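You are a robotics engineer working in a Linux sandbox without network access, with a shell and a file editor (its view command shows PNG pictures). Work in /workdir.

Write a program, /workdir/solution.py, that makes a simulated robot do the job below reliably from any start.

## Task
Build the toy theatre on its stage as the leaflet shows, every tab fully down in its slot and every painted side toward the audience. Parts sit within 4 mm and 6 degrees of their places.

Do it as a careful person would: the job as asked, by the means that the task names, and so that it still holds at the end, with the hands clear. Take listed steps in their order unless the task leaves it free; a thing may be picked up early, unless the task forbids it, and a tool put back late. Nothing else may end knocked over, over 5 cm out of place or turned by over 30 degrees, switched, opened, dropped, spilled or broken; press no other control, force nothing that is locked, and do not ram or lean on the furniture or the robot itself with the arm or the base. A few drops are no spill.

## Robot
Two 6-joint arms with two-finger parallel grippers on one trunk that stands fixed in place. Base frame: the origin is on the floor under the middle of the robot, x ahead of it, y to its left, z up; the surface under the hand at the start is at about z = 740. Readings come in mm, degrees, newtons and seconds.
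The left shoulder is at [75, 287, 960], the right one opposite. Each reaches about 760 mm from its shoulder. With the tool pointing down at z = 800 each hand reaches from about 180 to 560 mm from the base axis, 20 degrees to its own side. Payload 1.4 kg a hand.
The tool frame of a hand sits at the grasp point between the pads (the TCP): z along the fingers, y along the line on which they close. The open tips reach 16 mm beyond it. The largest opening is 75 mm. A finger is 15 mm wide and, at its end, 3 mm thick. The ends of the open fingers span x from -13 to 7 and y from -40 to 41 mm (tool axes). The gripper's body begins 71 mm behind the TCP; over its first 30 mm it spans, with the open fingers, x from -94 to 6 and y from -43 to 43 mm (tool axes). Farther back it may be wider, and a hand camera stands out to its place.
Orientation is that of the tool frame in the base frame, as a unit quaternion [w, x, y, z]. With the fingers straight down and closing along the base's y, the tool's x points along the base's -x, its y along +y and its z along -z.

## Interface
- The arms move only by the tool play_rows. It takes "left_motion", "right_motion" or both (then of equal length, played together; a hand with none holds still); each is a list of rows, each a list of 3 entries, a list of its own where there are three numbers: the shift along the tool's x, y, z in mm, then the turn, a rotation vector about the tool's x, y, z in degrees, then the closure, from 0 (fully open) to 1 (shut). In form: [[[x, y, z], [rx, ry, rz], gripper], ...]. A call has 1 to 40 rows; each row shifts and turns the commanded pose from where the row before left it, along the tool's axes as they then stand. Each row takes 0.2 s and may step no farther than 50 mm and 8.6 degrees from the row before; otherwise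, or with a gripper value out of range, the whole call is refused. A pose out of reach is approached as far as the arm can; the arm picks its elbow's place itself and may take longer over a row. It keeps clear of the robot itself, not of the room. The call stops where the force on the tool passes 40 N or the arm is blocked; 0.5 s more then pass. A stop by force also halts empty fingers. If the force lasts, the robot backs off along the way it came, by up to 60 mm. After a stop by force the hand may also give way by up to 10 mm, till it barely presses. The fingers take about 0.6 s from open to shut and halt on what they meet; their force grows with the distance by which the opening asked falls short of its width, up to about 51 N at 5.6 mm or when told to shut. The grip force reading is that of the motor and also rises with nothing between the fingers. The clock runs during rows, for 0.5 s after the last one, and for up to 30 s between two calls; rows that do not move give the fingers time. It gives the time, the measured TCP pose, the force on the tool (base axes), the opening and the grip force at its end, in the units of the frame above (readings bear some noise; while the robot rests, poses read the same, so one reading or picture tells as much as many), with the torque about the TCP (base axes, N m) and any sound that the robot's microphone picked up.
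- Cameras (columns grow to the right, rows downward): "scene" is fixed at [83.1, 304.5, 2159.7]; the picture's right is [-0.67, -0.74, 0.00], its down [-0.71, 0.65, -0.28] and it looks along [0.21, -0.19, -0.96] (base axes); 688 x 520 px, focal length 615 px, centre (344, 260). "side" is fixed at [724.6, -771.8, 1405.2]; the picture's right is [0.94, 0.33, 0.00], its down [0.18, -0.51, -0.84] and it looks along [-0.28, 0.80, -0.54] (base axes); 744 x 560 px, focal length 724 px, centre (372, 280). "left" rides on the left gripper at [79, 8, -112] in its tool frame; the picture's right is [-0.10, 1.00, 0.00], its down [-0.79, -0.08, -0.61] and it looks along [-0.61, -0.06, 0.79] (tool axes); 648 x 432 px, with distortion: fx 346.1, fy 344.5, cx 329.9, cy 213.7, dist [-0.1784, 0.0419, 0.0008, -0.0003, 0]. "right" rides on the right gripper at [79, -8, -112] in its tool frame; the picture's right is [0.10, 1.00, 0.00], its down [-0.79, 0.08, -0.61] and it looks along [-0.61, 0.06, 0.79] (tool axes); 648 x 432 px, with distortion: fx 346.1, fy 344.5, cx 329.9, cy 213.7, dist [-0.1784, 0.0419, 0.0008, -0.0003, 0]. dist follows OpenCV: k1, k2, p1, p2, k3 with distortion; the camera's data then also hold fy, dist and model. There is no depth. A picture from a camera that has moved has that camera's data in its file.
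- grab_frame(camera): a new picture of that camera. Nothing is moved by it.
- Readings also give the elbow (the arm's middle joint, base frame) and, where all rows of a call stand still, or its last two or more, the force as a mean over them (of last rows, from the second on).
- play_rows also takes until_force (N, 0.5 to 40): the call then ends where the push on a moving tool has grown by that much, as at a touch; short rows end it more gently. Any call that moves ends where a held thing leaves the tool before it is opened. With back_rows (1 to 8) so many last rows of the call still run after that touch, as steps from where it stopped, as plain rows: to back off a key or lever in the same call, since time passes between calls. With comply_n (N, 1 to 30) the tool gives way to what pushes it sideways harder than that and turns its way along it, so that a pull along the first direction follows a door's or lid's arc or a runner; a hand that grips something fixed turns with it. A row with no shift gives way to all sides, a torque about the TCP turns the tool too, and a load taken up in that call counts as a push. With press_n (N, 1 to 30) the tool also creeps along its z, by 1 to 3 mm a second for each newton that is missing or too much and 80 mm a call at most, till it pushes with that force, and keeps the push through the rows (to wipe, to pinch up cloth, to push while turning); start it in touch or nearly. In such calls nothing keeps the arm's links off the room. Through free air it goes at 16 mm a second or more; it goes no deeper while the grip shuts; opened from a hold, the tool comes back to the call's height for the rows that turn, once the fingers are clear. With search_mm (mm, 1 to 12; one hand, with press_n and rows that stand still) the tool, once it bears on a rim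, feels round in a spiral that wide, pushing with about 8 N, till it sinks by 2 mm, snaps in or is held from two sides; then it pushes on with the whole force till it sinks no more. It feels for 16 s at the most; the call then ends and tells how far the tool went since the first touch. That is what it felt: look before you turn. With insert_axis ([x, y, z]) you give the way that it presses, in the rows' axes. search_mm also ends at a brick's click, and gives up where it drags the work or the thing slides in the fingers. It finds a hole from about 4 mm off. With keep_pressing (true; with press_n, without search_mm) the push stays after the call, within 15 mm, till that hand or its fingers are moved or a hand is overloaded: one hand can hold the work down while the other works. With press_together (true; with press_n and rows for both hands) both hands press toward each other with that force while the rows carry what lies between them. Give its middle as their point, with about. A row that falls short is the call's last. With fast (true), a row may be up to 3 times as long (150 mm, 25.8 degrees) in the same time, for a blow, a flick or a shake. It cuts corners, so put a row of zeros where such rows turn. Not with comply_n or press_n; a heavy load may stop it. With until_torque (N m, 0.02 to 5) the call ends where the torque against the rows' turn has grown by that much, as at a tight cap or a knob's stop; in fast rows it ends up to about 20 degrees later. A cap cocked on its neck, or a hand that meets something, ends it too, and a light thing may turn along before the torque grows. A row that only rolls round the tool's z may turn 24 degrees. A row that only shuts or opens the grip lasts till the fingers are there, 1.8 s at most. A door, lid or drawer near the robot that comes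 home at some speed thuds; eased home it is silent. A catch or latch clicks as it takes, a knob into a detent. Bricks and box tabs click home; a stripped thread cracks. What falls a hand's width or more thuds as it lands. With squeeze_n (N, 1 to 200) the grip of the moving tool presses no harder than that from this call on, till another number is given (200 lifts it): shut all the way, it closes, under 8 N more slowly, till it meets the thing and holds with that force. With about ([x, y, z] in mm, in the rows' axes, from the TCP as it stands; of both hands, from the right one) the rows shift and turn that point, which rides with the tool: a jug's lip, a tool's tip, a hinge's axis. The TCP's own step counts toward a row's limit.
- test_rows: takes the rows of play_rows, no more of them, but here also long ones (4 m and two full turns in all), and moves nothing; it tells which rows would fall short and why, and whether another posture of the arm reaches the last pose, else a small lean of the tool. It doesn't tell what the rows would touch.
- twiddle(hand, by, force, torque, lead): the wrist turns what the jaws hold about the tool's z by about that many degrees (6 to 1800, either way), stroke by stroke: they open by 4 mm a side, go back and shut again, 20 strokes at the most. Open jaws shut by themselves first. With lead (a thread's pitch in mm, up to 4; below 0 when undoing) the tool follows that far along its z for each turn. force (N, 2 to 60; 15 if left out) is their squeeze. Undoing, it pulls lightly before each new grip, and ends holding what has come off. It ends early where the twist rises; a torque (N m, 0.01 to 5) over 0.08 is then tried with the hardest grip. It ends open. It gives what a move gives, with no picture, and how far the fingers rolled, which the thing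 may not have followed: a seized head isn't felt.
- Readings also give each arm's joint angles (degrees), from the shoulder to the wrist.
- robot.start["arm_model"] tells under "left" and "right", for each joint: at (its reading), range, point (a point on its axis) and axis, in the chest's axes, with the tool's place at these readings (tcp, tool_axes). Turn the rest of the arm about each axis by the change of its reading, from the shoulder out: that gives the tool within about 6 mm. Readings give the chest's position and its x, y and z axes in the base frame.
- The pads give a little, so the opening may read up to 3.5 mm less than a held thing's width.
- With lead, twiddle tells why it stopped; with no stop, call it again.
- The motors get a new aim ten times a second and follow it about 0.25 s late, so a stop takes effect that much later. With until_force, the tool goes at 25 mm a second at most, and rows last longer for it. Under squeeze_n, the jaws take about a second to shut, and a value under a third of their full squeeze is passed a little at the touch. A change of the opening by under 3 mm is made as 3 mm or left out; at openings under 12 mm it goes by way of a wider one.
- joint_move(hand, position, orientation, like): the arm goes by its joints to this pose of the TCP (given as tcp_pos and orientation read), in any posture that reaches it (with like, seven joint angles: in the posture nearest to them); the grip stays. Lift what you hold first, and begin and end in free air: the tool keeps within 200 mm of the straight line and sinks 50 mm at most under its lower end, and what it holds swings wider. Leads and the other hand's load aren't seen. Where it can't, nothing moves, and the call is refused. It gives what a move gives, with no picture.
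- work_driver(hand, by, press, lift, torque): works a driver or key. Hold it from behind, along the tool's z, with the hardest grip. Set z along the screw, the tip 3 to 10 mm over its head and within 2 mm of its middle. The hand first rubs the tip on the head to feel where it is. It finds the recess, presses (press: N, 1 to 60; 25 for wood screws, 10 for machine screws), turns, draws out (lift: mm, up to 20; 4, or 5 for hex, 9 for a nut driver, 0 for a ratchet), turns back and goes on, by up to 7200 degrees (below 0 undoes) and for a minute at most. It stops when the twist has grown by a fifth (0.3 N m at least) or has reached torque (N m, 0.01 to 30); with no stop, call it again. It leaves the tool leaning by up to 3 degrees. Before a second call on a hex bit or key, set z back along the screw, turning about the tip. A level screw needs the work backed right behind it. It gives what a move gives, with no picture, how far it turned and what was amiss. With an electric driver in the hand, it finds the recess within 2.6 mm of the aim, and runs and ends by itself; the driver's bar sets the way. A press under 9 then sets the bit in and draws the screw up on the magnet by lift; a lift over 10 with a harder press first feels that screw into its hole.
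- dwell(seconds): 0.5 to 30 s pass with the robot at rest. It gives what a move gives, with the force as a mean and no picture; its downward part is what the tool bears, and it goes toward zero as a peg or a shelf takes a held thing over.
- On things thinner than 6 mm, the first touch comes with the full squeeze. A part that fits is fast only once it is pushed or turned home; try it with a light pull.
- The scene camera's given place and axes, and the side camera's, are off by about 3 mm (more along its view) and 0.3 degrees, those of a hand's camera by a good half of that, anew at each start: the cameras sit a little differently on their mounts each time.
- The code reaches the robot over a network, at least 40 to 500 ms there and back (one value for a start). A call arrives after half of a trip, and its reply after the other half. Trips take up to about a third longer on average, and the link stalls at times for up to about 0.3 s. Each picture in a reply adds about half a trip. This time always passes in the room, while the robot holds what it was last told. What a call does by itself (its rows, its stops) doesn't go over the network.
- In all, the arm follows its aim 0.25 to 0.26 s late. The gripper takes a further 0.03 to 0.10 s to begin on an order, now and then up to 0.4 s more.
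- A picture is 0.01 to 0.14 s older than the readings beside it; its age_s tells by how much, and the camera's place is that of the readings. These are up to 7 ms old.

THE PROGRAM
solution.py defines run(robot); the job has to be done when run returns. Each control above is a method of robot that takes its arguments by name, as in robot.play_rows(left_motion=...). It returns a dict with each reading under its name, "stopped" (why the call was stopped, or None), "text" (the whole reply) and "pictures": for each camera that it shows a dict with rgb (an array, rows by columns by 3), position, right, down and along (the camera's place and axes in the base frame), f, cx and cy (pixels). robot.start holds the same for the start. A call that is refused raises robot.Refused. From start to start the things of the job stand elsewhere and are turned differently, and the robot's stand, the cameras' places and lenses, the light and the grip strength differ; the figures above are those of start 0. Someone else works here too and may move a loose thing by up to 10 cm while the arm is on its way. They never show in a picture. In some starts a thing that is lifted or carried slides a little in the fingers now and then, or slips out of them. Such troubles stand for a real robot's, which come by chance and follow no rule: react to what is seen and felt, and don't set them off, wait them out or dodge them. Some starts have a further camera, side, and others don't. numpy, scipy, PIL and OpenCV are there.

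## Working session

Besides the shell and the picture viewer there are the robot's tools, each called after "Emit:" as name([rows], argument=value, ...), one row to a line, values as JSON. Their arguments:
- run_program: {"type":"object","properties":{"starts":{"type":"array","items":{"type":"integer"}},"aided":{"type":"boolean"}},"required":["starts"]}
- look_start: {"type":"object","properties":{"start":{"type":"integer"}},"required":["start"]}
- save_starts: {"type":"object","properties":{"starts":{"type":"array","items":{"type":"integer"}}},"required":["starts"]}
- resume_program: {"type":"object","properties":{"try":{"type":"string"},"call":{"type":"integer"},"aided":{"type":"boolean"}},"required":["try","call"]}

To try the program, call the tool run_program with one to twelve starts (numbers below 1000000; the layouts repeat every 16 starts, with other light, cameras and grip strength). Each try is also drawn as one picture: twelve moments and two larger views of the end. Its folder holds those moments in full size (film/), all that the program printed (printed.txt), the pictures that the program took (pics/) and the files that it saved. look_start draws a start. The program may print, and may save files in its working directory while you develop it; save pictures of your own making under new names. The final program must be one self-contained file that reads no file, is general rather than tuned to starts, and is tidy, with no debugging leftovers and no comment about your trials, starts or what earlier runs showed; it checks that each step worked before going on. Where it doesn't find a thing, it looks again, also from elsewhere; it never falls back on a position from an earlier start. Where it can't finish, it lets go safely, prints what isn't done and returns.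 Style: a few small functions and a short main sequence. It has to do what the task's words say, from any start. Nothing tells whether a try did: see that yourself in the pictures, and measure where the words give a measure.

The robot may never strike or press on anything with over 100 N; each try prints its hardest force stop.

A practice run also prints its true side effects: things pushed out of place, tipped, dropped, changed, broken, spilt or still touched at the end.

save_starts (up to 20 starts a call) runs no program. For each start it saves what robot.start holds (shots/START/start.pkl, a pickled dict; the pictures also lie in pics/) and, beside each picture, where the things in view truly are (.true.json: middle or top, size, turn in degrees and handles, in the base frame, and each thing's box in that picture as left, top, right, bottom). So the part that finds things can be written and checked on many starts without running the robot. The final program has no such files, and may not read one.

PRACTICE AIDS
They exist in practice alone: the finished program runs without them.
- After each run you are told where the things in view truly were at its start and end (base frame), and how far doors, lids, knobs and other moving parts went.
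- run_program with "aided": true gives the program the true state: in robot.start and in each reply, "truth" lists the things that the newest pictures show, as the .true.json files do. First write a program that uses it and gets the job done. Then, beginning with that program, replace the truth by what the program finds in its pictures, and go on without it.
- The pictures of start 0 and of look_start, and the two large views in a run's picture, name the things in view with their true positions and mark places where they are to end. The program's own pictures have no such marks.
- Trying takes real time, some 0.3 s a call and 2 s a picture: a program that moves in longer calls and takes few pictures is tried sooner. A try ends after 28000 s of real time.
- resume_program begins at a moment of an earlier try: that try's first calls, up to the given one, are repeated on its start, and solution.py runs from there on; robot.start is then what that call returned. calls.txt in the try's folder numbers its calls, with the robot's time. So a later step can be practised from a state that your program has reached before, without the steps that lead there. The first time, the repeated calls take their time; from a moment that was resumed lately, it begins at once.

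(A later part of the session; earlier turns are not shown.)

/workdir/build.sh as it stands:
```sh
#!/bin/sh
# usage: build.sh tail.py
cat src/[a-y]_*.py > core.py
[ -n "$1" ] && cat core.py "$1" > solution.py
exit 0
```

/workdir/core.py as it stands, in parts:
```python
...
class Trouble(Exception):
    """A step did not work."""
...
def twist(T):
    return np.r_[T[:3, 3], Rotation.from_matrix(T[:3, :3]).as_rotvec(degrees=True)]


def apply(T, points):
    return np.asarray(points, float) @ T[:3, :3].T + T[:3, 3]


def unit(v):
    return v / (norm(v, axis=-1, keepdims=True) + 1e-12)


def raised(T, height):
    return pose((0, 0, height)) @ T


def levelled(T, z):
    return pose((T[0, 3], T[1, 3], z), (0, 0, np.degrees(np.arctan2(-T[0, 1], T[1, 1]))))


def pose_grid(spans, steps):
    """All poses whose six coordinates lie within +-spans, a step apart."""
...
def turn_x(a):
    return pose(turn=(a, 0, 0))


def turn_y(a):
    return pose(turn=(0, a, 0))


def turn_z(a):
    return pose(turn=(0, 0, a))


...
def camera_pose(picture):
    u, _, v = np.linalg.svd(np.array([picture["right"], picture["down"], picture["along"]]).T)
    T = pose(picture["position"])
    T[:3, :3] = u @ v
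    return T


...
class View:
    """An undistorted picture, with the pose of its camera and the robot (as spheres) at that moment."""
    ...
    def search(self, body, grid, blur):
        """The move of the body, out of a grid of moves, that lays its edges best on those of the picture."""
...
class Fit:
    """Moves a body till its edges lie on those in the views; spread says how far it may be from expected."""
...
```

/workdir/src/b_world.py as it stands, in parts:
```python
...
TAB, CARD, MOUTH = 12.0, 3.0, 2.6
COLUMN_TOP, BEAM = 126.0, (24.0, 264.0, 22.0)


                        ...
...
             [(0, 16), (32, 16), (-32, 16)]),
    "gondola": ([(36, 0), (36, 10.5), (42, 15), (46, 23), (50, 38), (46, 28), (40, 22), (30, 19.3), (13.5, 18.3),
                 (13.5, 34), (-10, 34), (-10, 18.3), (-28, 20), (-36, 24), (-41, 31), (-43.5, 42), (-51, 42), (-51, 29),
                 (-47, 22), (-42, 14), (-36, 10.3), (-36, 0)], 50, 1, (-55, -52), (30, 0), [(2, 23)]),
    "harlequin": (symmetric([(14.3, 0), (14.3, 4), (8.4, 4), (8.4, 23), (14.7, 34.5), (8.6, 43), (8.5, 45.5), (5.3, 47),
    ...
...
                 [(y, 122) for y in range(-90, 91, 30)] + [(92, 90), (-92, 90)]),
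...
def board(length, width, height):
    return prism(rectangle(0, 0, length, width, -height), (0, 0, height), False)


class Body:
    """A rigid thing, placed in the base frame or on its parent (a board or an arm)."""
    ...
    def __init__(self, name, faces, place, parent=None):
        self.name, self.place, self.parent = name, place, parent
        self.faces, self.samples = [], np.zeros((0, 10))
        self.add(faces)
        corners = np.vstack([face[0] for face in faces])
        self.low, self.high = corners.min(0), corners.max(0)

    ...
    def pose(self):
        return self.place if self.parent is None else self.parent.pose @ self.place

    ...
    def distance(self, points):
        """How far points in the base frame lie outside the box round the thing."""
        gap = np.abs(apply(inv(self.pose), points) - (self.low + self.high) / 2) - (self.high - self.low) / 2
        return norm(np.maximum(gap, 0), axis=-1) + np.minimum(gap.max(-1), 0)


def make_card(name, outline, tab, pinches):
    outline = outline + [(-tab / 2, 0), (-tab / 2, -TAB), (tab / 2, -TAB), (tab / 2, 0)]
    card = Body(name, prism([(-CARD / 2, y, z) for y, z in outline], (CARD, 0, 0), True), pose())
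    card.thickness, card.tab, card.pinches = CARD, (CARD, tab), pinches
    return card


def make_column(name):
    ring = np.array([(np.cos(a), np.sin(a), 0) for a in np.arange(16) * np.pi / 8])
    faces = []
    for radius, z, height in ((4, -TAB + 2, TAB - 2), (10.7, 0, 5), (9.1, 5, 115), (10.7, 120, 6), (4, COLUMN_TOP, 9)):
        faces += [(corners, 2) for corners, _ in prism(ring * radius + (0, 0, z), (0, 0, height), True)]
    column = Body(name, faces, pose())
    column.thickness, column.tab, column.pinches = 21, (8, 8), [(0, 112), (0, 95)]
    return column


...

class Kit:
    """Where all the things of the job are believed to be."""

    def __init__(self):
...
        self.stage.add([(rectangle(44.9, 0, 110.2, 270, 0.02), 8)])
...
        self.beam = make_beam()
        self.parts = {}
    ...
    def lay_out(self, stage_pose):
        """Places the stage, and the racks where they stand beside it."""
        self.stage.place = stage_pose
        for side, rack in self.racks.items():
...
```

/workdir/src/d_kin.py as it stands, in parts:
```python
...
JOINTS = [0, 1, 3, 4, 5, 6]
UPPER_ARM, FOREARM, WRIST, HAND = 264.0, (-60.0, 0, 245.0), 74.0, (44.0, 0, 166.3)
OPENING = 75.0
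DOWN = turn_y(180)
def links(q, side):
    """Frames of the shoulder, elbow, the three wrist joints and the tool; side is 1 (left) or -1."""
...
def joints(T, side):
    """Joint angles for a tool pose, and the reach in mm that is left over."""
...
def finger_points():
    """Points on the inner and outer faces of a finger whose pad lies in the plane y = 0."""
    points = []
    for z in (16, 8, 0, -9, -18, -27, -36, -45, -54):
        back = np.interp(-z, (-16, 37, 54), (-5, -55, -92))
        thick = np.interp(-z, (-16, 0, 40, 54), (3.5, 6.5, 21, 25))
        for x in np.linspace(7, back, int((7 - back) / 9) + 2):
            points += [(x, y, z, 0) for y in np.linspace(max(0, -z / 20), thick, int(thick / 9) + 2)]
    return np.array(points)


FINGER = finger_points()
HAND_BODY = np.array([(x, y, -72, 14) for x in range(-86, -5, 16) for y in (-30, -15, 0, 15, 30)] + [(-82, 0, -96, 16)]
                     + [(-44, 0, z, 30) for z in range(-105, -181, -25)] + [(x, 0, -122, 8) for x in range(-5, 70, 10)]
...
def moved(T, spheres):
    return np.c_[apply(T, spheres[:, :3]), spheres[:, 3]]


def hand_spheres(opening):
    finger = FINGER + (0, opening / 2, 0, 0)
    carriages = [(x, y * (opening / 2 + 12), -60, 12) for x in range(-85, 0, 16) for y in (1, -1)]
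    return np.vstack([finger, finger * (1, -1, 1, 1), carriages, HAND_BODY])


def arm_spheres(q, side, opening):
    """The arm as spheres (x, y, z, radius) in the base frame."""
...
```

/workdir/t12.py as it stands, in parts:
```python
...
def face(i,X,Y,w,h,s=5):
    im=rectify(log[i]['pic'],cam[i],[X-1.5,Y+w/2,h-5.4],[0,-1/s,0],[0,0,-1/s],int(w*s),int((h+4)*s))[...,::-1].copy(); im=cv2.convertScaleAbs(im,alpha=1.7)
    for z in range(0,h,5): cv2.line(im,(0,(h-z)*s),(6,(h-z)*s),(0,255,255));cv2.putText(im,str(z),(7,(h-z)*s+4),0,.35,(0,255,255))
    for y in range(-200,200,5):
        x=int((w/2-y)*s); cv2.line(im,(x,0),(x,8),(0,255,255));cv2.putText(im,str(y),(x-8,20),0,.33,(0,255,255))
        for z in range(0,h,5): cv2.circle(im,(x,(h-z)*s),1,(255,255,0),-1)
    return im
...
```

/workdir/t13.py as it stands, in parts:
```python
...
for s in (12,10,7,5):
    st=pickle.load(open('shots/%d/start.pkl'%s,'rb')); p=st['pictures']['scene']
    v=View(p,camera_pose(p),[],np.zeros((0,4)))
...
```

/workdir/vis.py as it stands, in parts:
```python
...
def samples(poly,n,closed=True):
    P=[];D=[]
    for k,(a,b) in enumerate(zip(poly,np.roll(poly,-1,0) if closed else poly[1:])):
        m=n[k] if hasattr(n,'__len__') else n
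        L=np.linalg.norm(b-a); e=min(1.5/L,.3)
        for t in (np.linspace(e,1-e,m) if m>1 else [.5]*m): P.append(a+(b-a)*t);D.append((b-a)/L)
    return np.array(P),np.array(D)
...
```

```bash
cd /workdir; head -28 runs/010_start13/printed.txt | cut -c1-120
```

```text
4 0.5 [-0.76  2.1  -0.9 ] [-0.13 -0.17  0.48 -0.1   0.12 -0.09] then [ 0.3 -0.2 -0.1]
4 0.5 [-1.94  1.43 -1.7 ] [ 0.03 -0.18  0.68 -0.24  0.19  0.22] then [ 0.5 -0.6  0.5]
4 0.5 [-1.05  1.25 -1.3 ] [-0.03  0.15  0.    0.28  0.09  0.06] then [-0.2 -0.5  0.3]
4 0.5 [-0.81  1.16 -0.6 ] [-0.01  0.03  0.06  0.2   0.18  0.1 ] then [-0.8  0.  -1.4]
7 0.5 [-1.76  1.28 -2.6 ] [ 0.09  0.01  0.55 -0.23  0.33  0.25] then [ 0.8 -0.5  1.3]
7 0.5 [-1.23  1.11 -0.9 ] [ 0.11 -0.    0.16  0.16  0.43  0.11] then [ 0.2 -0.3 -0.3]
7 0.5 [-1.81  1.05 -0.3 ] [ 0.07 -0.2   0.38  0.11  0.16 -0.07] then [ 0.2  0.  -0.7]
7 0.5 [-0.85  0.24 -0.2 ] [ 0.07 -0.13  0.26 -0.07  0.12 -0.03] then [-0.5  0.7 -1.7]
4 1.0 [-1.77 -0.05 -1.1 ] [ 0.13 -0.1   0.41 -0.1   0.03 -0.15] then [0.8 0.2 0.3]
4 1.0 [-1.21  1.47 -1.  ] [ 0.02 -0.11  0.38 -0.02  0.28  0.04] then [ 0.4 -0.2 -0.1]
4 1.0 [-1.45  0.82 -1.1 ] [ 0.13  0.15 -0.05  0.38  0.35  0.03] then [-0.5 -0.1  0. ]
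4 1.0 [-1.72  0.65 -1.7 ] [0.12 0.07 0.23 0.09 0.21 0.04] then [ 0.7 -0.3  0.4]
[ 1.  1.  1. -1.  1.  1.] [ 0.    0.57  1.35 -1.93  0.    0.  ]
4 0.5 [-1.53  1.2  -1.8 ] [ 0.19  0.07  0.43 -0.21  0.37  0.09] then [-0.6 -0.1  0.4]
4 0.5 [-1.6   1.15 -1.3 ] [0.21 0.21 0.1  0.2  0.39 0.18] then [ 0.1  0.1 -0.6]
4 0.5 [-1.19  1.15 -1.2 ] [ 0.1   0.07  0.26 -0.03  0.25  0.  ] then [-0.9  0.7 -0.4]
4 0.5 [-2.16  1.25 -2.2 ] [ 0.14  0.11  0.45 -0.14  0.14  0.04] then [ 0.7 -0.3  0.3]
7 0.5 [-1.19  1.41 -1.5 ] [ 0.01  0.07  0.32 -0.07  0.13 -0.08] then [-0.1 -0.4  0.1]
7 0.5 [-1.49  0.61 -1.5 ] [0.25 0.22 0.13 0.04 0.38 0.31] then [ 0.4 -0.2  0.1]
7 0.5 [-1.37  0.87 -0.7 ] [ 0.15 -0.08  0.33 -0.07  0.24  0.06] then [ 0.1 -0.2 -0.9]
7 0.5 [-0.9   1.43 -1.3 ] [0.02 0.21 0.08 0.11 0.26 0.24] then [-0.1 -0.1  0. ]
4 1.0 [-0.63  1.36 -0.9 ] [ 0.04  0.27 -0.1   0.37  0.26 -0.23] then [ 0.2 -0.3 -0.1]
4 1.0 [-0.87  1.62 -2.1 ] [-0.04  0.35  0.09  0.11  0.15 -0.14] then [ 0.2 -0.8  0.7]
4 1.0 [-0.47  1.34 -2.  ] [-0.01  0.16  0.33 -0.3   0.23  0.05] then [ 0.2 -0.3 -0.4]
4 1.0 [-1.05  0.37 -1.8 ] [ 0.18  0.26  0.14 -0.1   0.25  0.24] then [ 0.3 -0.3 -0.1]
[ 1.  1.  1. -1.  1.  1.] [ 0.    1.    1.11 -2.11  0.    0.  ]
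4 0.5 [-0.24 -0.57 -2.2 ] [ 0.12  0.23  0.02 -0.17  0.21  0.22] then [0.  0.1 1. ]
4 0.5 [-0.32  0.47 -0.8 ] [ 0.02  0.16 -0.22  0.35  0.19  0.05] then [-0.3 -0.6 -1. ]
```

```bash
cd /workdir
python3 - <<'E'
s=open('/workdir/src/d_kin.py').read()
s=s.replace('''    for z in (16, 8, 0, -9, -18, -27, -36, -45, -54):
        back = np.interp(-z, (-16, 37, 54), (-5, -55, -92))
        thick = np.interp(-z, (-16, 0, 40, 54), (3.5, 6.5, 21, 25))
        for x in np.linspace(7, back, int((7 - back) / 9) + 2):
            points += [(x, y, z, 0) for y in np.linspace(max(0, -z / 20), thick, int(thick / 9) + 2)]
''','''    for z in (16, 8, 0, -9, -18, -27, -36, -45, -54):
        back = np.interp(-z, (-16, 37, 54), (-5, -55, -92))
        thick = np.interp(-z, (-16, 13, 50), (2.6, 7.6, 24.5))
        for x in np.linspace(7, back, int((7 - back) / 10) + 2):
            points += [(x, y, z, 0) for y in np.linspace(max(0, -z / 16), thick, int(thick / 12) + 2)]
''')
s=s.replace("carriages = [(x, y * (opening / 2 + 12), -60, 12) for x in range(-85, 0, 16) for y in (1, -1)]","carriages = [(x, y * (opening / 2 + 14), -62, 10) for x in range(-83, 0, 16) for y in (1, -1)]")
s=s.replace("(x, y, -72, 14) for x in range(-86, -5, 16) for y in (-30, -15, 0, 15, 30)","(x, y, -74, 13) for x in range(-86, -5, 16) for y in (-30, -15, 0, 15, 30)")
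open('/workdir/src/d_kin.py','w').write(s)
s=open('/workdir/src/b_world.py').read()
s=s.replace('''        self.faces, self.samples = [], np.zeros((0, 10))
''','''        self.faces, self.samples, self.field = [], np.zeros((0, 10)), None
''')
s=s.replace('''        """How far points in the base frame lie outside the box round the thing."""
        gap = np.abs(apply(inv(self.pose), points) - (self.low + self.high) / 2) - (self.high - self.low) / 2
        return norm(np.maximum(gap, 0), axis=-1) + np.minimum(gap.max(-1), 0)
''','''        """How far points in the base frame lie outside the thing."""
        local = apply(inv(self.pose), points)
        gap = np.abs(local - (self.low + self.high) / 2) - (self.high - self.low) / 2
        distance = norm(np.maximum(gap, 0), axis=1) + np.minimum(gap.max(1), 0)
        if self.field is None:
            return distance
        y, z = np.clip(np.rint(local[:, 1:] + FIELD), 0, 2 * FIELD - 1).astype(int).T
        return np.maximum(distance, np.hypot(np.maximum(gap[:, 0], 0), self.field[z, y]))
''')
s=s.replace('''    card.thickness, card.tab''','''    outside = cv2.fillPoly(np.ones((2 * FIELD, 2 * FIELD), np.uint8), [np.rint(np.array(outline) + FIELD).astype(np.int32)], 0)
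    card.field = cv2.distanceTransform(outside, cv2.DIST_L2, 5)
    card.thickness, card.tab''')
s=s.replace("COLUMN_TOP, BEAM = 126.0, (24.0, 264.0, 22.0)","COLUMN_TOP, BEAM = 126.0, (24.0, 264.0, 22.0)\nFIELD = 170")
s=s.replace("[(0, 16), (32, 16), (-32, 16)]","[(y, 16) for y in (0, 16, -16, 32, -32, 48, -48)]").replace("(30, 0), [(2, 23)]","(30, 0), [(2, 23), (2, 28)]")
s=s.replace("[(0, 112), (0, 95)]","[(0, 121), (0, 105)]")
s=s.replace("[(y, 122) for y in range(-90, 91, 30)]","[(y, 126) for y in range(-90, 91, 15)]")
s=s.replace('''            rack.place = stage_pose @ pose((-25, 282 * side, RACK_TOP - STAGE_TOP))
''','''            rack.place = stage_pose @ pose((-25, 282 * side, RACK_TOP - STAGE_TOP))
        for thing in (self.stage, *self.racks.values()):
            thing.first = thing.place
        self.table = Body("table", board(1000, 1600, 40), stage_pose @ pose((270, 0, MAT_TOP - STAGE_TOP)))
        leaflet = Body("leaflet", board(40, 900, 280), stage_pose @ pose((170, 0, -40), (0, 25, 0)) @ pose((0, 0, 320)))
        self.room = [self.table, leaflet, *STAND]
''')
s=s.replace('''class Kit:''','''STAND = [Body("shelf", board(235, 830, 40), pose((55, 0, 897))), Body("mast", board(90, 90, 700), pose((-30, 0, 1600)))]


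class Kit:''')
open('/workdir/src/b_world.py','w').write(s)
E
cat > src/e_arm.py <<'E'
# ---------------------------------------------------------------- moving an arm

FRICTION = np.array([0.25, 0.7, 0.55, 0.35, 0.35, 0.45])   # by how much each joint trails its command


class Arm:
    """One arm. Its joint angles and poses are the true ones as far as known: readings plus offsets."""

    def __init__(self, robot, name, side):
        self.robot, self.name, self.side = robot, name, side
        self.limits = np.array(robot.start["arm_model"][name]["range"], float)[JOINTS]
        self.offsets, self.trim, self.way = np.zeros(6), np.zeros(6), np.zeros(6)
        self.read(robot.start)
        self.command, self.asked = self.reading, self.opening
        self.eye = inv(self.reading) @ camera_pose(robot.start["pictures"][name])

    def read(self, reply):
        w, x, y, z = reply[self.name + "_orientation"]
        self.reading = pose(reply[self.name + "_tcp_pos"], Rotation.from_quat([x, y, z, w]).as_rotvec(degrees=True))
        self.opening = reply[self.name + "_grip_width"]
        self.q = joints(self.reading, self.side)[0] + self.offsets
        self.pose = links(self.q, self.side)[-1]

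    def spheres(self):
        return arm_spheres(self.q, self.side, self.opening)

    def solve(self, T, spare=2.0):
        """Joint angles for a tool pose, or None if it isn't within reach with so much to spare."""
        q, slack = joints(T, self.side)
        room = np.minimum(q - self.offsets - self.limits[:, 0], self.limits[:, 1] - q + self.offsets).min()
        return q if slack > spare and room > 2 + spare / 3 and slack < 390 else None

    def need(self, T):
        q = self.solve(T, 0.5)
        if q is None:
            raise Trouble("a place is out of reach")
        return q

    def play(self, commands, **options):
        """Commands these joint angles, one to a row; returns why the arm stopped early, if it did."""
        rows, T = [], self.command
        for q in commands:
            goal = links(np.clip(q - self.offsets, self.limits[:, 0] + 0.5, self.limits[:, 1] - 0.5), self.side)[-1]
            move = twist(inv(T) @ goal)
            count = int(max(norm(move[:3]) / 48, norm(move[3:]) / 8.3)) + 1
            for left in range(count, 0, -1):
                step = twist(inv(T) @ goal) / left
                rows.append([step[:3].tolist(), step[3:].tolist(), float(np.clip(1 - self.asked / OPENING, 0, 1))])
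                T = T @ pose(step[:3], step[3:])
        for first in range(0, len(rows), 40):
            reply = self.robot.play_rows(**{self.name + "_motion": rows[first:first + 40]}, **options)
            self.read(reply)
            reason = reply["stopped"] or next((key for key in reply if "out of reach" in key), None)
            if reason:
                self.command = self.reading
                return reason
        self.command = T

    def follow(self, path, **options):
        """Runs along joint angles, commanding each joint ahead by its friction."""
        commands, previous = [], self.q
        for q in path:
            self.way = np.clip(self.way + (q - previous) / 0.15, -1, 1)
            commands.append(q + self.way * FRICTION)
            previous = q
        return self.play(commands, **options)

    def line(self, start, end, step):
        """Joint angles along a straight line between tool poses."""
        move = twist(inv(start) @ end)
        count = int(max(norm(move[:3]), 4 * norm(move[3:])) / step) + 1
        return [self.need(start @ pose(move[:3] * i / count, move[3:] * i / count)) for i in range(1, count + 1)]

    def glide(self, T, step=8):
        return self.follow(self.line(self.pose, T, step))

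    def settle(self, T, run_up=10):
        """Comes down on a pose with every joint sliding, so that friction leaves a known error."""
        q, above = self.need(T), self.need(raised(T, run_up))
        self.way = np.where(np.abs(q - above) > 0.01, np.sign(q - above), 1)
        lead = self.way * FRICTION + self.trim
        stop = self.play([above - self.way * (FRICTION + 0.45)] * 3 + [
            above + (q - above) * t + lead - self.way * max(0, 0.45 - 0.7 * t) for t in (0.25, 0.5, 0.75, 1)])
        self.aim = T, lead
        self.trim = np.clip(self.trim - 0.6 * (self.q - q), -0.8, 0.8)
        return stop

    def sink(self, depth):
        """Goes on down from where the arm last settled."""
        T, lead = self.aim
        self.aim = raised(T, -depth), lead
        return self.play([q + lead for q in self.line(T, self.aim[0], 3.5)])

    def grip(self, opening):
        self.asked = opening
        row = [[0, 0, 0], [0, 0, 0], float(np.clip(1 - opening / OPENING, 0, 1))]
        self.read(self.robot.play_rows(**{self.name + "_motion": [row] * 3}))


E
cat > src/f_cell.py <<'E'
# ---------------------------------------------------------------- both arms among the things

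BOARD_SPREAD = (5, 5, 5, 1, 1, 1.5)


def eye_pose(position, target):
    """A hand camera's pose that shows the target in the part of the picture that the fingers leave free."""
    along = unit(np.subtract(target, position))
    right = unit(np.cross((0, 0, 1), along))
    T = pose(position)
    T[:3, :3] = np.c_[right, np.cross(along, right), along]
    return T @ turn_x(-20)


class Cell:
    """The robot and the kit: looking, and getting about without touching anything."""

    def __init__(self, robot):
        self.robot, self.kit = robot, Kit()
        self.arms = {1: Arm(robot, "left", 1), -1: Arm(robot, "right", -1)}

    def view(self, arm=None):
        name = arm.name if arm else "scene"
        picture = self.robot.grab_frame(camera=name)["pictures"][name]
        spheres = np.vstack([each.spheres() for each in self.arms.values()])
        return View(picture, arm.pose @ arm.eye if arm else camera_pose(picture), self.kit.things, spheres)

    def locate(self, view, thing):
        """Finds a board anew in a view, near where it was."""
        before = levelled(thing.place, thing.first[2, 3])
        for span in (0, 12, 40):
            thing.place = before
            if span:
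                thing.place = before @ view.search(thing, pose_grid((span, span, 0, 0, 0, span / 6), (1.5, 1.5, 1, 1, 1, 1)), 1.5)
            fit = Fit([view], thing, thing.place, BOARD_SPREAD)
            if fit.count > 50 and fit.share > 0.62:
                return fit
        thing.place = before
        raise Trouble(f"the {thing.name} is not seen where it was")

    def anchor(self, view, thing):
        """Corrects the view's own pose by a board that it shows."""
        known = thing.place
        self.locate(view, thing)
        view.pose, view.spheres = known @ inv(thing.place) @ view.pose, moved(known @ inv(thing.place), view.spheres)
        thing.place = known

    def held(self, arm):
        return next((thing for thing in self.kit.things if thing.parent is arm), None)

    def clearance(self, arm, q, opening, without=(), load=True, enough=40):
        """The least distance between the arm in this posture, with what it holds, and everything else."""
        spheres, part = arm_spheres(q, arm.side, opening), self.held(arm)
        if part and load:
            points = apply(links(q, arm.side)[-1] @ part.place, part.samples[::5, :3])
            spheres = np.vstack([spheres, np.c_[points, np.zeros(len(points))]])
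        other, own = self.arms[-arm.side].spheres(), spheres[(spheres[:, 3] > 0) | (np.arange(len(spheres)) % 4 == 0)]
        other = other[(other[:, 3] > 0) | (np.arange(len(other)) % 4 == 0)]
        least = min(enough, (cdist(own[:, :3], other[:, :3]) - own[:, 3:] - other[:, 3]).min() - 15)
        for thing in self.kit.things + self.kit.room:
            if thing is not part and thing not in without:
                least = min(least, (thing.distance(spheres[:, :3]) - spheres[:, 3]).min())
        return least

    def lifts(self, arm, T, opening):
        """Free ways straight up from a tool pose, as lists of joint angles."""
        ways, way = [], []
        for height in range(0, 181, 15):
            q = arm.solve(raised(T, height), 0.5)
            if q is None or height and self.clearance(arm, q, opening, load=False) < 1:
                break
            way = way + [q]
            ways.append(way)
        return ways[:3] + ways[3:-1:2] + ways[3:][-1:]

    def route(self, arm, T, opening):
        """A way to a tool pose: straight up, across by the joints, perhaps with one turn, and straight down."""
        def stretch(a, b):
            count = int(np.abs(b - a) @ (8, 8, 7, 4, 3, 2) / 22) + 1
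            return [a + (b - a) * i / count for i in range(1, count + 1)]

        def room(a, b, least):
            key = (a.tobytes(), b.tobytes())
            if key not in known:
                known[key] = 40
                for q in [a] + stretch(a, b):
                    known[key] = min(known[key], self.clearance(arm, q, opening))
                    if known[key] < least:
                        break
            return known[key]

        known, ways = {}, []
        ups, downs = self.lifts(arm, arm.pose, opening) or [[arm.q]], self.lifts(arm, T, opening)
        middle = links((arm.q + arm.need(T)) / 2, arm.side)[-1]
        middle[:3, 3] = (arm.pose[:3, 3] + T[:3, 3]) / 2
        turns = [arm.solve(pose((-back, 0, up)) @ middle) for back in (0, 60, 130, 200) for up in (30, 90, 160, 230)]
        for up, down in itertools.product(ups, downs):
            for turn in [[]] + [[q] for q in turns + [arm.need(home(arm.side))] if q is not None]:
                corners = [up[-1], *turn, down[-1]]
                length = np.abs(np.diff(corners, axis=0)).sum() + 4 * (len(up) + len(down) + len(turn))
                ways.append((length, up, corners, down))
        best, path = 6, None
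        for _, up, corners, down in sorted(ways, key=lambda way: way[0]):
            if all(room(a, a, best) > best for a in corners) and all(room(a, b, best) > best for a, b in zip(corners, corners[1:])):
                best = min(room(a, b, best) for a, b in zip(corners, corners[1:])) + 3
                path = up[1:] + sum([stretch(a, b) for a, b in zip(corners, corners[1:])], []) + down[-2::-1]
                if best > 24:
                    break
        if path is None:
            raise Trouble("there is no free way")
        return path

    def travel(self, arm, T, opening=None):
        if opening is not None:
            arm.asked = opening
        path = self.route(arm, T, max(arm.asked, arm.opening))
        stop = arm.follow(path + path[-1:])
        if stop:
            raise Trouble(stop)

    def withdraw(self, arm):
        if norm(arm.pose[:3, 3] - home(arm.side)[:3, 3]) > 40:
            self.travel(arm, home(arm.side))


def home(side):
    return pose((270, 400 * side, 1020), (0, -10, 0)) @ DOWN


E
cat > src/g_survey.py <<'E'
# ---------------------------------------------------------------- finding the kit, and the arms' own errors

def clear_view(cell):
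    """Takes both hands up and out to their sides."""
    for arm in sorted(cell.arms.values(), key=lambda arm: -arm.side * arm.pose[1, 3]):
        goal = home(arm.side)
        up = [q for q in (arm.solve(raised(arm.pose, h)) for h in np.arange(0, 1020 - arm.pose[2, 3], 20)) if q is not None]
        start = up[-1] if up else arm.q
        arm.follow(up + list(np.linspace(start, arm.need(goal), int(np.abs(start - arm.need(goal)).max() / 4) + 2)))
        x, y, z, w = Rotation.from_matrix(goal[:3, :3]).as_quat()
        arm.read(cell.robot.joint_move(hand=arm.name, position=goal[:3, 3].tolist(), orientation=[w, x, y, z]))
        arm.command = goal


def find_stage(cell):
    kit = cell.kit
    for _ in range(3):
        view = cell.view()
        kit.lay_out(pose((450, 0, STAGE_TOP)))
        kit.stage.place = kit.stage.place @ view.search(kit.stage, pose_grid((170, 260, 0, 0, 0, 8), (4, 4, 1, 1, 1, 2)), 1.5)
        fit = Fit([view], kit.stage, kit.stage.place, (8, 8, 0.5, 0.1, 0.1, 3))
        if fit.share > 0.5:
            return kit.lay_out(levelled(kit.stage.place, STAGE_TOP))
    raise Trouble("the stage is not seen")


def sighting(cell, arm):
    """The arm's joint readings and its camera's pose as seen from the stage, or None."""
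    view, stage = cell.view(arm), cell.kit.stage
    known = stage.place
    pivot = inv(known) @ view.pose
    stage.place = known @ view.search(stage, pivot @ pose_grid((0, 0, 0, 9, 9, 6), (1, 1, 1, 0.5, 0.5, 1.5)) @ inv(pivot), 2)
    Fit([view], stage, stage.place, (20, 20, 20, 5, 5, 5))
    fit = Fit([view], stage, stage.place, (20, 20, 20, 5, 5, 5))
    seen, stage.place = inv(stage.place) @ view.pose, known
    return (arm, arm.q - arm.offsets, seen) if fit.count > 200 and fit.share > 0.65 else None


def calibrate(cell):
    """Looks at the stage from several postures, and works out the joints' offsets and the cameras' places."""
    kit, sightings = cell.kit, []
    stage, eyes = kit.stage.place, {side: arm.eye for side, arm in cell.arms.items()}

    def misfit(x):
        errors = [x / np.r_[6, 6, 4, 1, np.tile([2.5] * 6 + [1.6] * 3 + [0.2] * 3, 2)]]
        for arm, q, seen in sightings:
            own = x[4:16] if arm.side > 0 else x[16:]
            camera = links(q + own[:6], arm.side)[-1] @ pose(own[6:9], own[9:]) @ eyes[arm.side]
            errors.append(twist(inv(stage @ pose(x[:3], (0, 0, x[3])) @ seen) @ camera) / (0.8, 0.8, 0.8, 0.15, 0.15, 0.15))
        return np.concatenate(errors)

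    for side, arm in cell.arms.items():
        for x, y, z, tilt, pitch, roll in ((-70, 60, 210, 0, -10, 0), (-50, 70, 190, 10, 0, -90), (-20, 20, 150, 40, 0, -90),
                                           (-60, -20, 150, 10, 0, 80), (-150, 110, 150, 15, -25, -20), (0, 130, 180, 25, 0, -90),
                                           (-90, 40, 110, 5, 0, -90)):
            T = stage @ pose((x, y * side, z)) @ turn_x(-tilt * side) @ turn_y(pitch) @ turn_z(roll * side) @ DOWN
            T = next((T for T in (pose((-back, 0, 0)) @ T for back in range(0, 150, 20)) if arm.solve(T, 20) is not None), None)
            if T is not None and cell.clearance(arm, arm.need(T), 20) > 30:
                cell.travel(arm, T, 20)
                sightings += filter(None, [sighting(cell, arm)])
                found = least_squares(misfit, np.zeros(28), loss="soft_l1", f_scale=2).x
                for each, own in zip(cell.arms.values(), (found[4:16], found[16:])):
                    each.adjust(own[:6], pose(own[6:9], own[9:]) @ eyes[each.side])
                kit.lay_out(stage @ pose(found[:3], (0, 0, found[3])))
        if sum(each is arm for each, _, _ in sightings) < 3:
            raise Trouble("a hand camera does not find the stage")
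        cell.withdraw(arm)
    return found, misfit(found)


E
python3 - <<'E'
s=open('/workdir/src/e_arm.py').read()
s=s.replace('''        self.q = joints(self.reading, self.side)[0] + self.offsets
        self.pose = links(self.q, self.side)[-1]
''','''        self.adjust(self.offsets, self.eye)

    def adjust(self, offsets, eye):
        self.offsets, self.eye = offsets, eye
        self.q = joints(self.reading, self.side)[0] + offsets
        self.pose = links(self.q, self.side)[-1]
''').replace("self.way = np.zeros(6), np.zeros(6), np.zeros(6)","self.way, self.eye = np.zeros(6), np.zeros(6), np.zeros(6), None")
open('/workdir/src/e_arm.py','w').write(s)
E
./build.sh; cat > t18.py <<'E'
from dbg import *
import json
class R:
    def grab_frame(s,camera): return s.start
for li in range(16):
    r=R(); r.start=pickle.load(open('shots/%d/start.pkl'%li,'rb')); c=Cell(r); c.kit.beam.place=pose((0,0,-500)); t=time.time()
    tr=json.load(open('shots/%d/pics/000_scene.true.json'%li))['things'][0]
    try: find_stage(c); print(li,twist(c.kit.stage.place)[[0,1,5]]-[*tr['centre'][:2],tr['yaw']+90],round(time.time()-t,1),[a.pose[:3,3] for a in c.arms.values()],c.arms[1].limits.T.ravel())
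    except Trouble as e: print(li,e)
E
python3 t18.py
```

```text
0 [-0.19 -6.62 -0.35] 2.3 [array([ 258.8,   87.3, 1012.6]), array([ 263.3, -460.3,  969.2])] [-148.  -88.    2.  -88.    2. -118.  173.  118.  175.   88.  178.  118.]
1 [-0.11 -3.08 -0.43] 1.8 [array([316.1, 103.5, 972.2]), array([ 314.9, -114.1,  971. ])] [-148.  -88.    2.  -88.    2. -118.  173.  118.  175.   88.  178.  118.]
2 [-5.52 -4.71 -0.25] 1.9 [array([ 276. ,  445.4, 1019.3]), array([ 336.6, -205.8,  970.8])] [-148.  -88.    2.  -88.    2. -118.  173.  118.  175.   88.  178.  118.]
3 [-0.71 -7.68 -0.06] 2.0 [array([309.1, 244. , 970.5]), array([267. , -61.2, 970.9])] [-148.  -88.    2.  -88.    2. -118.  173.  118.  175.   88.  178.  118.]
4 [ 2.06  5.96 -0.26] 2.2 [array([255. ,  91.9, 997. ]), array([319.7, -92.7, 970.8])] [-148.  -88.    2.  -88.    2. -118.  173.  118.  175.   88.  178.  118.]
5 [-2.47 -2.31 -0.21] 1.9 [array([271.3,  39.6, 972.2]), array([ 339.5, -247.5,  994. ])] [-148.  -88.    2.  -88.    2. -118.  173.  118.  175.   88.  178.  118.]
6 [ 7.11 -2.89 -0.53] 1.9 [array([364.8, 221.4, 970.8]), array([ 269.4, -451.5,  967.3])] [-148.  -88.    2.  -88.    2. -118.  173.  118.  175.   88.  178.  118.]
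7 the stage is not seen
8 [ 9.86 -1.56  0.22] 1.9 [array([321.2, 234.2, 970. ]), array([ 291.8, -416.8,  970.8])] [-148.  -88.    2.  -88.    2. -118.  173.  118.  175.   88.  178.  118.]
9 [ 3.33 -6.42 -0.1 ] 2.0 [array([302.2, 135.4, 970.8]), array([ 301.5, -141.8, 1016.5])] [-148.  -88.    2.  -88.    2. -118.  173.  118.  175.   88.  178.  118.]
10 [4.69 9.3  0.36] 2.2 [array([257.9, 471.4, 968.8]), array([ 270.8, -458. ,  968.6])] [-148.  -88.    2.  -88.    2. -118.  173.  118.  175.   88.  178.  118.]
11 [-13.46   2.43  -0.51] 2.0 [array([308.7, 244.8, 999.2]), array([ 286.1, -423.6,  968.2])] [-148.  -88.    2.  -88.    2. -118.  173.  118.  175.   88.  178.  118.]
12 [ 6.64 -1.91 -0.31] 2.0 [array([237.6, 492.5, 998.6]), array([ 284.1, -433.2,  968.8])] [-148.  -88.    2.  -88.    2. -118.  173.  118.  175.   88.  178.  118.]
13 [-2.69  1.84  0.06] 2.2 [array([311.4, 118.9, 971.4]), array([ 308.4, -118.2,  970.8])] [-148.  -88.    2.  -88.    2. -118.  173.  118.  175.   88.  178.  118.]
14 [-6.1   1.68  0.  ] 2.0 [array([307.3, 120.7, 970.7]), array([ 306.5, -130.5, 1012.1])] [-148.  -88.    2.  -88.    2. -118.  173.  118.  175.   88.  178.  118.]
15 [5.54 1.9  0.52] 2.0 [array([301.9, 143.9, 971.4]), array([ 259.1,  -90.5, 1016.8])] [-148.  -88.    2.  -88.    2. -118.  173.  118.  175.   88.  178.  118.]
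```

```bash
cd /workdir && cat build.sh && wc -l src/*.py && cat src/a_geo.py src/b_world.py
```

```text
#!/bin/sh
# usage: build.sh tail.py
cat src/[a-y]_*.py > core.py
[ -n "$1" ] && cat core.py "$1" > solution.py
exit 0
   66 src/a_geo.py
  180 src/b_world.py
  169 src/c_vision.py
   73 src/d_kin.py
  103 src/e_arm.py
  129 src/f_cell.py
   70 src/g_survey.py
  790 total
"""Builds the toy theatre. Lengths are in mm, angles in degrees, poses are 4 x 4 matrices."""
import itertools

import cv2
import numpy as np
from numpy.linalg import inv, norm
from scipy.optimize import least_squares
from scipy.spatial.distance import cdist
from scipy.spatial.transform import Rotation


class Trouble(Exception):
    """A step did not work."""


# ---------------------------------------------------------------- geometry

def pose(shift=(0, 0, 0), turn=(0, 0, 0)):
    T = np.eye(4)
    T[:3, :3] = cv2.Rodrigues(np.radians(np.array(turn, float)))[0]
    T[:3, 3] = shift
    return T


def twist(T):
    return np.r_[T[:3, 3], Rotation.from_matrix(T[:3, :3]).as_rotvec(degrees=True)]


def apply(T, points):
    return np.asarray(points, float) @ T[:3, :3].T + T[:3, 3]


def unit(v):
    return v / (norm(v, axis=-1, keepdims=True) + 1e-12)


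def raised(T, height):
    return pose((0, 0, height)) @ T


def levelled(T, z):
    return pose((T[0, 3], T[1, 3], z), (0, 0, np.degrees(np.arctan2(-T[0, 1], T[1, 1]))))


def pose_grid(spans, steps):
    """All poses whose six coordinates lie within +-spans, a step apart."""
    axes = [np.arange(-int(span / step), int(span / step) + 1) * step for span, step in zip(spans, steps)]
    x = np.stack(np.meshgrid(*axes), -1).reshape(-1, 6)
    grid = np.tile(np.eye(4), (len(x), 1, 1))
    grid[:, :3, :3] = Rotation.from_rotvec(x[:, 3:], degrees=True).as_matrix()
    grid[:, :3, 3] = x[:, :3]
    return grid


def turn_x(a):
    return pose(turn=(a, 0, 0))


def turn_y(a):
    return pose(turn=(0, a, 0))


def turn_z(a):
    return pose(turn=(0, 0, a))


# ---------------------------------------------------------------- the kit
# Frames of the kit: x away from the audience, y to its left, z up. A board's origin is the middle of
# its top; a part's origin is the middle of the line where its tab begins.

STAGE_TOP, RACK_TOP, MAT_TOP = 771.0, 766.0, 749.0
TAB, CARD, MOUTH = 12.0, 3.0, 2.6
COLUMN_TOP, BEAM = 126.0, (24.0, 264.0, 22.0)
FIELD = 170


def mirrored(outline):
    return [(-y, z) for y, z in outline[::-1]]


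def symmetric(half):
    return half + mirrored([point for point in half if point[0]])


HOUSE = [(28, 0), (28, 103), (30, 103), (21, 113), (-12, 113), (-12.5, 118), (-10, 125), (-22, 125), (-20, 118),
         (-21, 113), (-30, 103), (-28, 103), (-28, 0)]
CURTAIN = [(17.5, 0), (17.5, 124), (-27.1, 124), (-24.8, 111), (-20.8, 97), (-14.8, 82), (-6.8, 66), (1.7, 48),
           (-17.5, 0)]
# name: outline (y, z) above the tab, tab length, rack, place in the rack, place on the stage, points to pinch
CARDS = {
    "bridge": (symmetric([(50, 0), (50, 35.5), (10, 53.5), (10, 65), (0, 70.3)]), 60, 1, (0, 50), (58, 0),
               [(0, 50), (25, 32), (-25, 32), (38, 22), (-38, 22)]),
    "wave": (symmetric([(57.2, 0), (57.2, 17), (53, 20.8), (45, 20.8), (41, 17), (37, 20.8), (28.5, 20.8), (24.5, 17),
                        (20.5, 20.8), (12, 20.8), (8, 17), (4, 20.8)]), 70, 1, (-110, 42), (2, 0),
             [(y, 16) for y in (0, 16, -16, 32, -32, 48, -48)]),
    "gondola": ([(36, 0), (36, 10.5), (42, 15), (46, 23), (50, 38), (46, 28), (40, 22), (30, 19.3), (13.5, 18.3),
                 (13.5, 34), (-10, 34), (-10, 18.3), (-28, 20), (-36, 24), (-41, 31), (-43.5, 42), (-51, 42), (-51, 29),
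                 (-47, 22), (-42, 14), (-36, 10.3), (-36, 0)], 50, 1, (-55, -52), (30, 0), [(2, 23), (2, 28)]),
    "harlequin": (symmetric([(14.3, 0), (14.3, 4), (8.4, 4), (8.4, 23), (14.7, 34.5), (8.6, 43), (8.5, 45.5), (5.3, 47),
                             (5.7, 54), (10.5, 54.3), (11.7, 61.5), (0, 59.7)]), 18, -1, (-55, -28), (-26, 54),
                  [(0, 44), (0, 36)]),
    "lady": (symmetric([(14.3, 0), (13.6, 12), (12, 19), (9, 25), (14.6, 33.7), (8.4, 43), (8.3, 45), (5.3, 47),
                        (5.8, 52.5), (7, 57), (5, 61.5), (0, 63)]), 18, -1, (-55, -84), (-26, 18), [(0, 44), (0, 36)]),
    "clown": (symmetric([(14.3, 0), (14.3, 4), (9, 4), (9, 23), (10.3, 24), (10.5, 27.5), (14.7, 34.5), (9.3, 42),
                         (9, 45.5), (5.5, 47.5), (6.3, 54), (0, 69)]), 18, -1, (-55, 84), (-26, -18),
              [(0, 44), (0, 36)]),
    "doctor": (symmetric([(14.3, 0), (14.3, 4), (13, 4), (8.6, 45), (5.5, 47), (5.8, 54), (11.7, 54), (11.7, 57.5),
                          (6.3, 57.5), (6.3, 63.7)]), 18, -1, (-55, 28), (-26, -54), [(0, 44), (0, 36)]),
    "orange house": (HOUSE, 36, 1, (55, -70), (58, 84), [(0, 100), (14, 96), (-14, 96), (14, 75), (-14, 75)]),
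    "pink house": (mirrored(HOUSE), 36, 1, (55, 20), (58, -84), [(0, 100), (14, 96), (-14, 96), (14, 75), (-14, 75)]),
    "backdrop": (symmetric([(108, 0), (108, 138)]), 120, 1, (110, 0), (86, 0),
                 [(y, 126) for y in range(-90, 91, 15)] + [(92, 90), (-92, 90)]),
    "left curtain": (CURTAIN, 24, -1, (110, 75), (-54, 96.6), [(-4, 108), (2, 90)]),
    "right curtain": (mirrored(CURTAIN), 24, -1, (110, -15), (-54, -96.6), [(4, 108), (-2, 90)]),
    "crest": (symmetric([(25, 0), (25, 5), (29, 9), (35.2, 16), (35.2, 38), (27, 35.5), (17, 34), (15, 45), (11, 44),
                         (5, 36), (3, 44), (0, 48)]), 36, -1, (-110, 0), (0, 0), [(0, 27), (18, 23), (-18, 23)]),
}
# name: place in the right rack, place on the stage
COLUMNS = {"left column": ((55, -45), (-82, 116)), "right column": ((55, -92), (-82, -116))}


def prism(base, lift, smooth):
    """Faces (corners, group) of a polygon drawn out along its normal; smooth sides form one group."""
    base = np.array(base, float)
    top = base + lift
    sides = [(np.array([base[i - 1], base[i], top[i], top[i - 1]]), 2 if smooth else 2 + i) for i in range(len(base))]
    return [(base[::-1], 0), (top, 1)] + sides


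def rectangle(x, y, length, width, z=0.0):
    return np.array([(x + i * length / 2, y + j * width / 2, z) for i, j in ((1, -1), (1, 1), (-1, 1), (-1, -1))])


def board(length, width, height):
    return prism(rectangle(0, 0, length, width, -height), (0, 0, height), False)


class Body:
    """A rigid thing, placed in the base frame or on its parent (a board or an arm)."""
    SLOT = 9

    def __init__(self, name, faces, place, parent=None):
        self.name, self.place, self.parent = name, place, parent
        self.faces, self.samples, self.field = [], np.zeros((0, 10)), None
        self.add(faces)
        corners = np.vstack([face[0] for face in faces])
        self.low, self.high = corners.min(0), corners.max(0)

    def add(self, faces):
        """Keeps the faces, and samples of their edges: point, direction, inward direction, group."""
        for corners, group in faces:
            following = np.roll(corners, -1, 0)
            normal = unit(np.cross(corners, following).sum(0))
            self.faces.append((corners, normal, group))
            for a, b in zip(corners, following):
                count, along = int(norm(b - a) / 4 + 0.2), unit(b - a)
                rows = [np.r_[a + (b - a) * (i + 0.5) / count, along, np.cross(normal, along), group] for i in range(count)]
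                self.samples = np.vstack([self.samples] + rows)

    def cut(self, x, y, thickness, length):
        self.add([(rectangle(x, y, thickness + MOUTH, length + MOUTH, 0.05), self.SLOT)])

    @property
    def pose(self):
        return self.place if self.parent is None else self.parent.pose @ self.place

    def put(self, parent, place):
        self.parent, self.place = parent, place

    def distance(self, points):
        """How far points in the base frame lie outside the thing."""
        local = apply(inv(self.pose), points)
        gap = np.abs(local - (self.low + self.high) / 2) - (self.high - self.low) / 2
        distance = norm(np.maximum(gap, 0), axis=1) + np.minimum(gap.max(1), 0)
        if self.field is None:
            return distance
        y, z = np.clip(np.rint(local[:, 1:] + FIELD), 0, 2 * FIELD - 1).astype(int).T
        return np.maximum(distance, np.hypot(np.maximum(gap[:, 0], 0), self.field[z, y]))


def make_card(name, outline, tab, pinches):
    outline = outline + [(-tab / 2, 0), (-tab / 2, -TAB), (tab / 2, -TAB), (tab / 2, 0)]
    card = Body(name, prism([(-CARD / 2, y, z) for y, z in outline], (CARD, 0, 0), True), pose())
    outside = cv2.fillPoly(np.ones((2 * FIELD, 2 * FIELD), np.uint8), [np.rint(np.array(outline) + FIELD).astype(np.int32)], 0)
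    card.field = cv2.distanceTransform(outside, cv2.DIST_L2, 5)
    card.thickness, card.tab, card.pinches = CARD, (CARD, tab), pinches
    return card


def make_column(name):
    ring = np.array([(np.cos(a), np.sin(a), 0) for a in np.arange(16) * np.pi / 8])
    faces = []
    for radius, z, height in ((4, -TAB + 2, TAB - 2), (10.7, 0, 5), (9.1, 5, 115), (10.7, 120, 6), (4, COLUMN_TOP, 9)):
        faces += [(corners, 2) for corners, _ in prism(ring * radius + (0, 0, z), (0, 0, height), True)]
    column = Body(name, faces, pose())
    column.thickness, column.tab, column.pinches = 21, (8, 8), [(0, 121), (0, 105)]
    return column


def make_beam():
    beam = Body("beam", board(*BEAM), pose())
    for y in (116, -116):
        beam.cut(0, y, 8, 8)
    beam.cut(0, 0, CARD, CARDS["crest"][1])
    beam.thickness, beam.pinches = BEAM[0], [(y, -4) for y in (0, 30, -30, 60, -60)]
    return beam


STAND = [Body("shelf", board(235, 830, 40), pose((55, 0, 897))), Body("mast", board(90, 90, 700), pose((-30, 0, 1600)))]


class Kit:
    """Where all the things of the job are believed to be."""

    def __init__(self):
        self.stage = Body("stage", board(200, 270, 18.6), pose())
        self.stage.add([(rectangle(44.9, 0, 110.2, 270, 0.02), 8)])
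        self.racks = {side: Body("rack", board(256, 224, 16.6), pose()) for side in (1, -1)}
        self.beam = make_beam()
        self.parts = {}
        for name, (outline, tab, side, stock, goal, pinches) in CARDS.items():
            self.stock(make_card(name, outline, tab, pinches), self.racks[side], stock, goal)
        for name, (stock, goal) in COLUMNS.items():
            self.stock(make_column(name), self.racks[-1], stock, goal)
        self.things = [self.stage, *self.racks.values(), self.beam, *self.parts.values()]

    def stock(self, part, rack, stock, goal):
        self.parts[part.name] = part
        part.put(rack, pose((*stock, 0)))
        part.goal = (self.beam if part.name == "crest" else self.stage, pose((*goal, 0)))
        rack.cut(*stock, *part.tab)
        if part.goal[0] is self.stage:
            self.stage.cut(*goal, *part.tab)

    def lay_out(self, stage_pose):
        """Places the stage, and the racks where they stand beside it."""
        self.stage.place = stage_pose
        for side, rack in self.racks.items():
            rack.place = stage_pose @ pose((-25, 282 * side, RACK_TOP - STAGE_TOP))
        for thing in (self.stage, *self.racks.values()):
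            thing.first = thing.place
        self.table = Body("table", board(1000, 1600, 40), stage_pose @ pose((270, 0, MAT_TOP - STAGE_TOP)))
        leaflet = Body("leaflet", board(40, 900, 280), stage_pose @ pose((170, 0, -40), (0, 25, 0)) @ pose((0, 0, 320)))
        self.room = [self.table, leaflet, *STAND]
```

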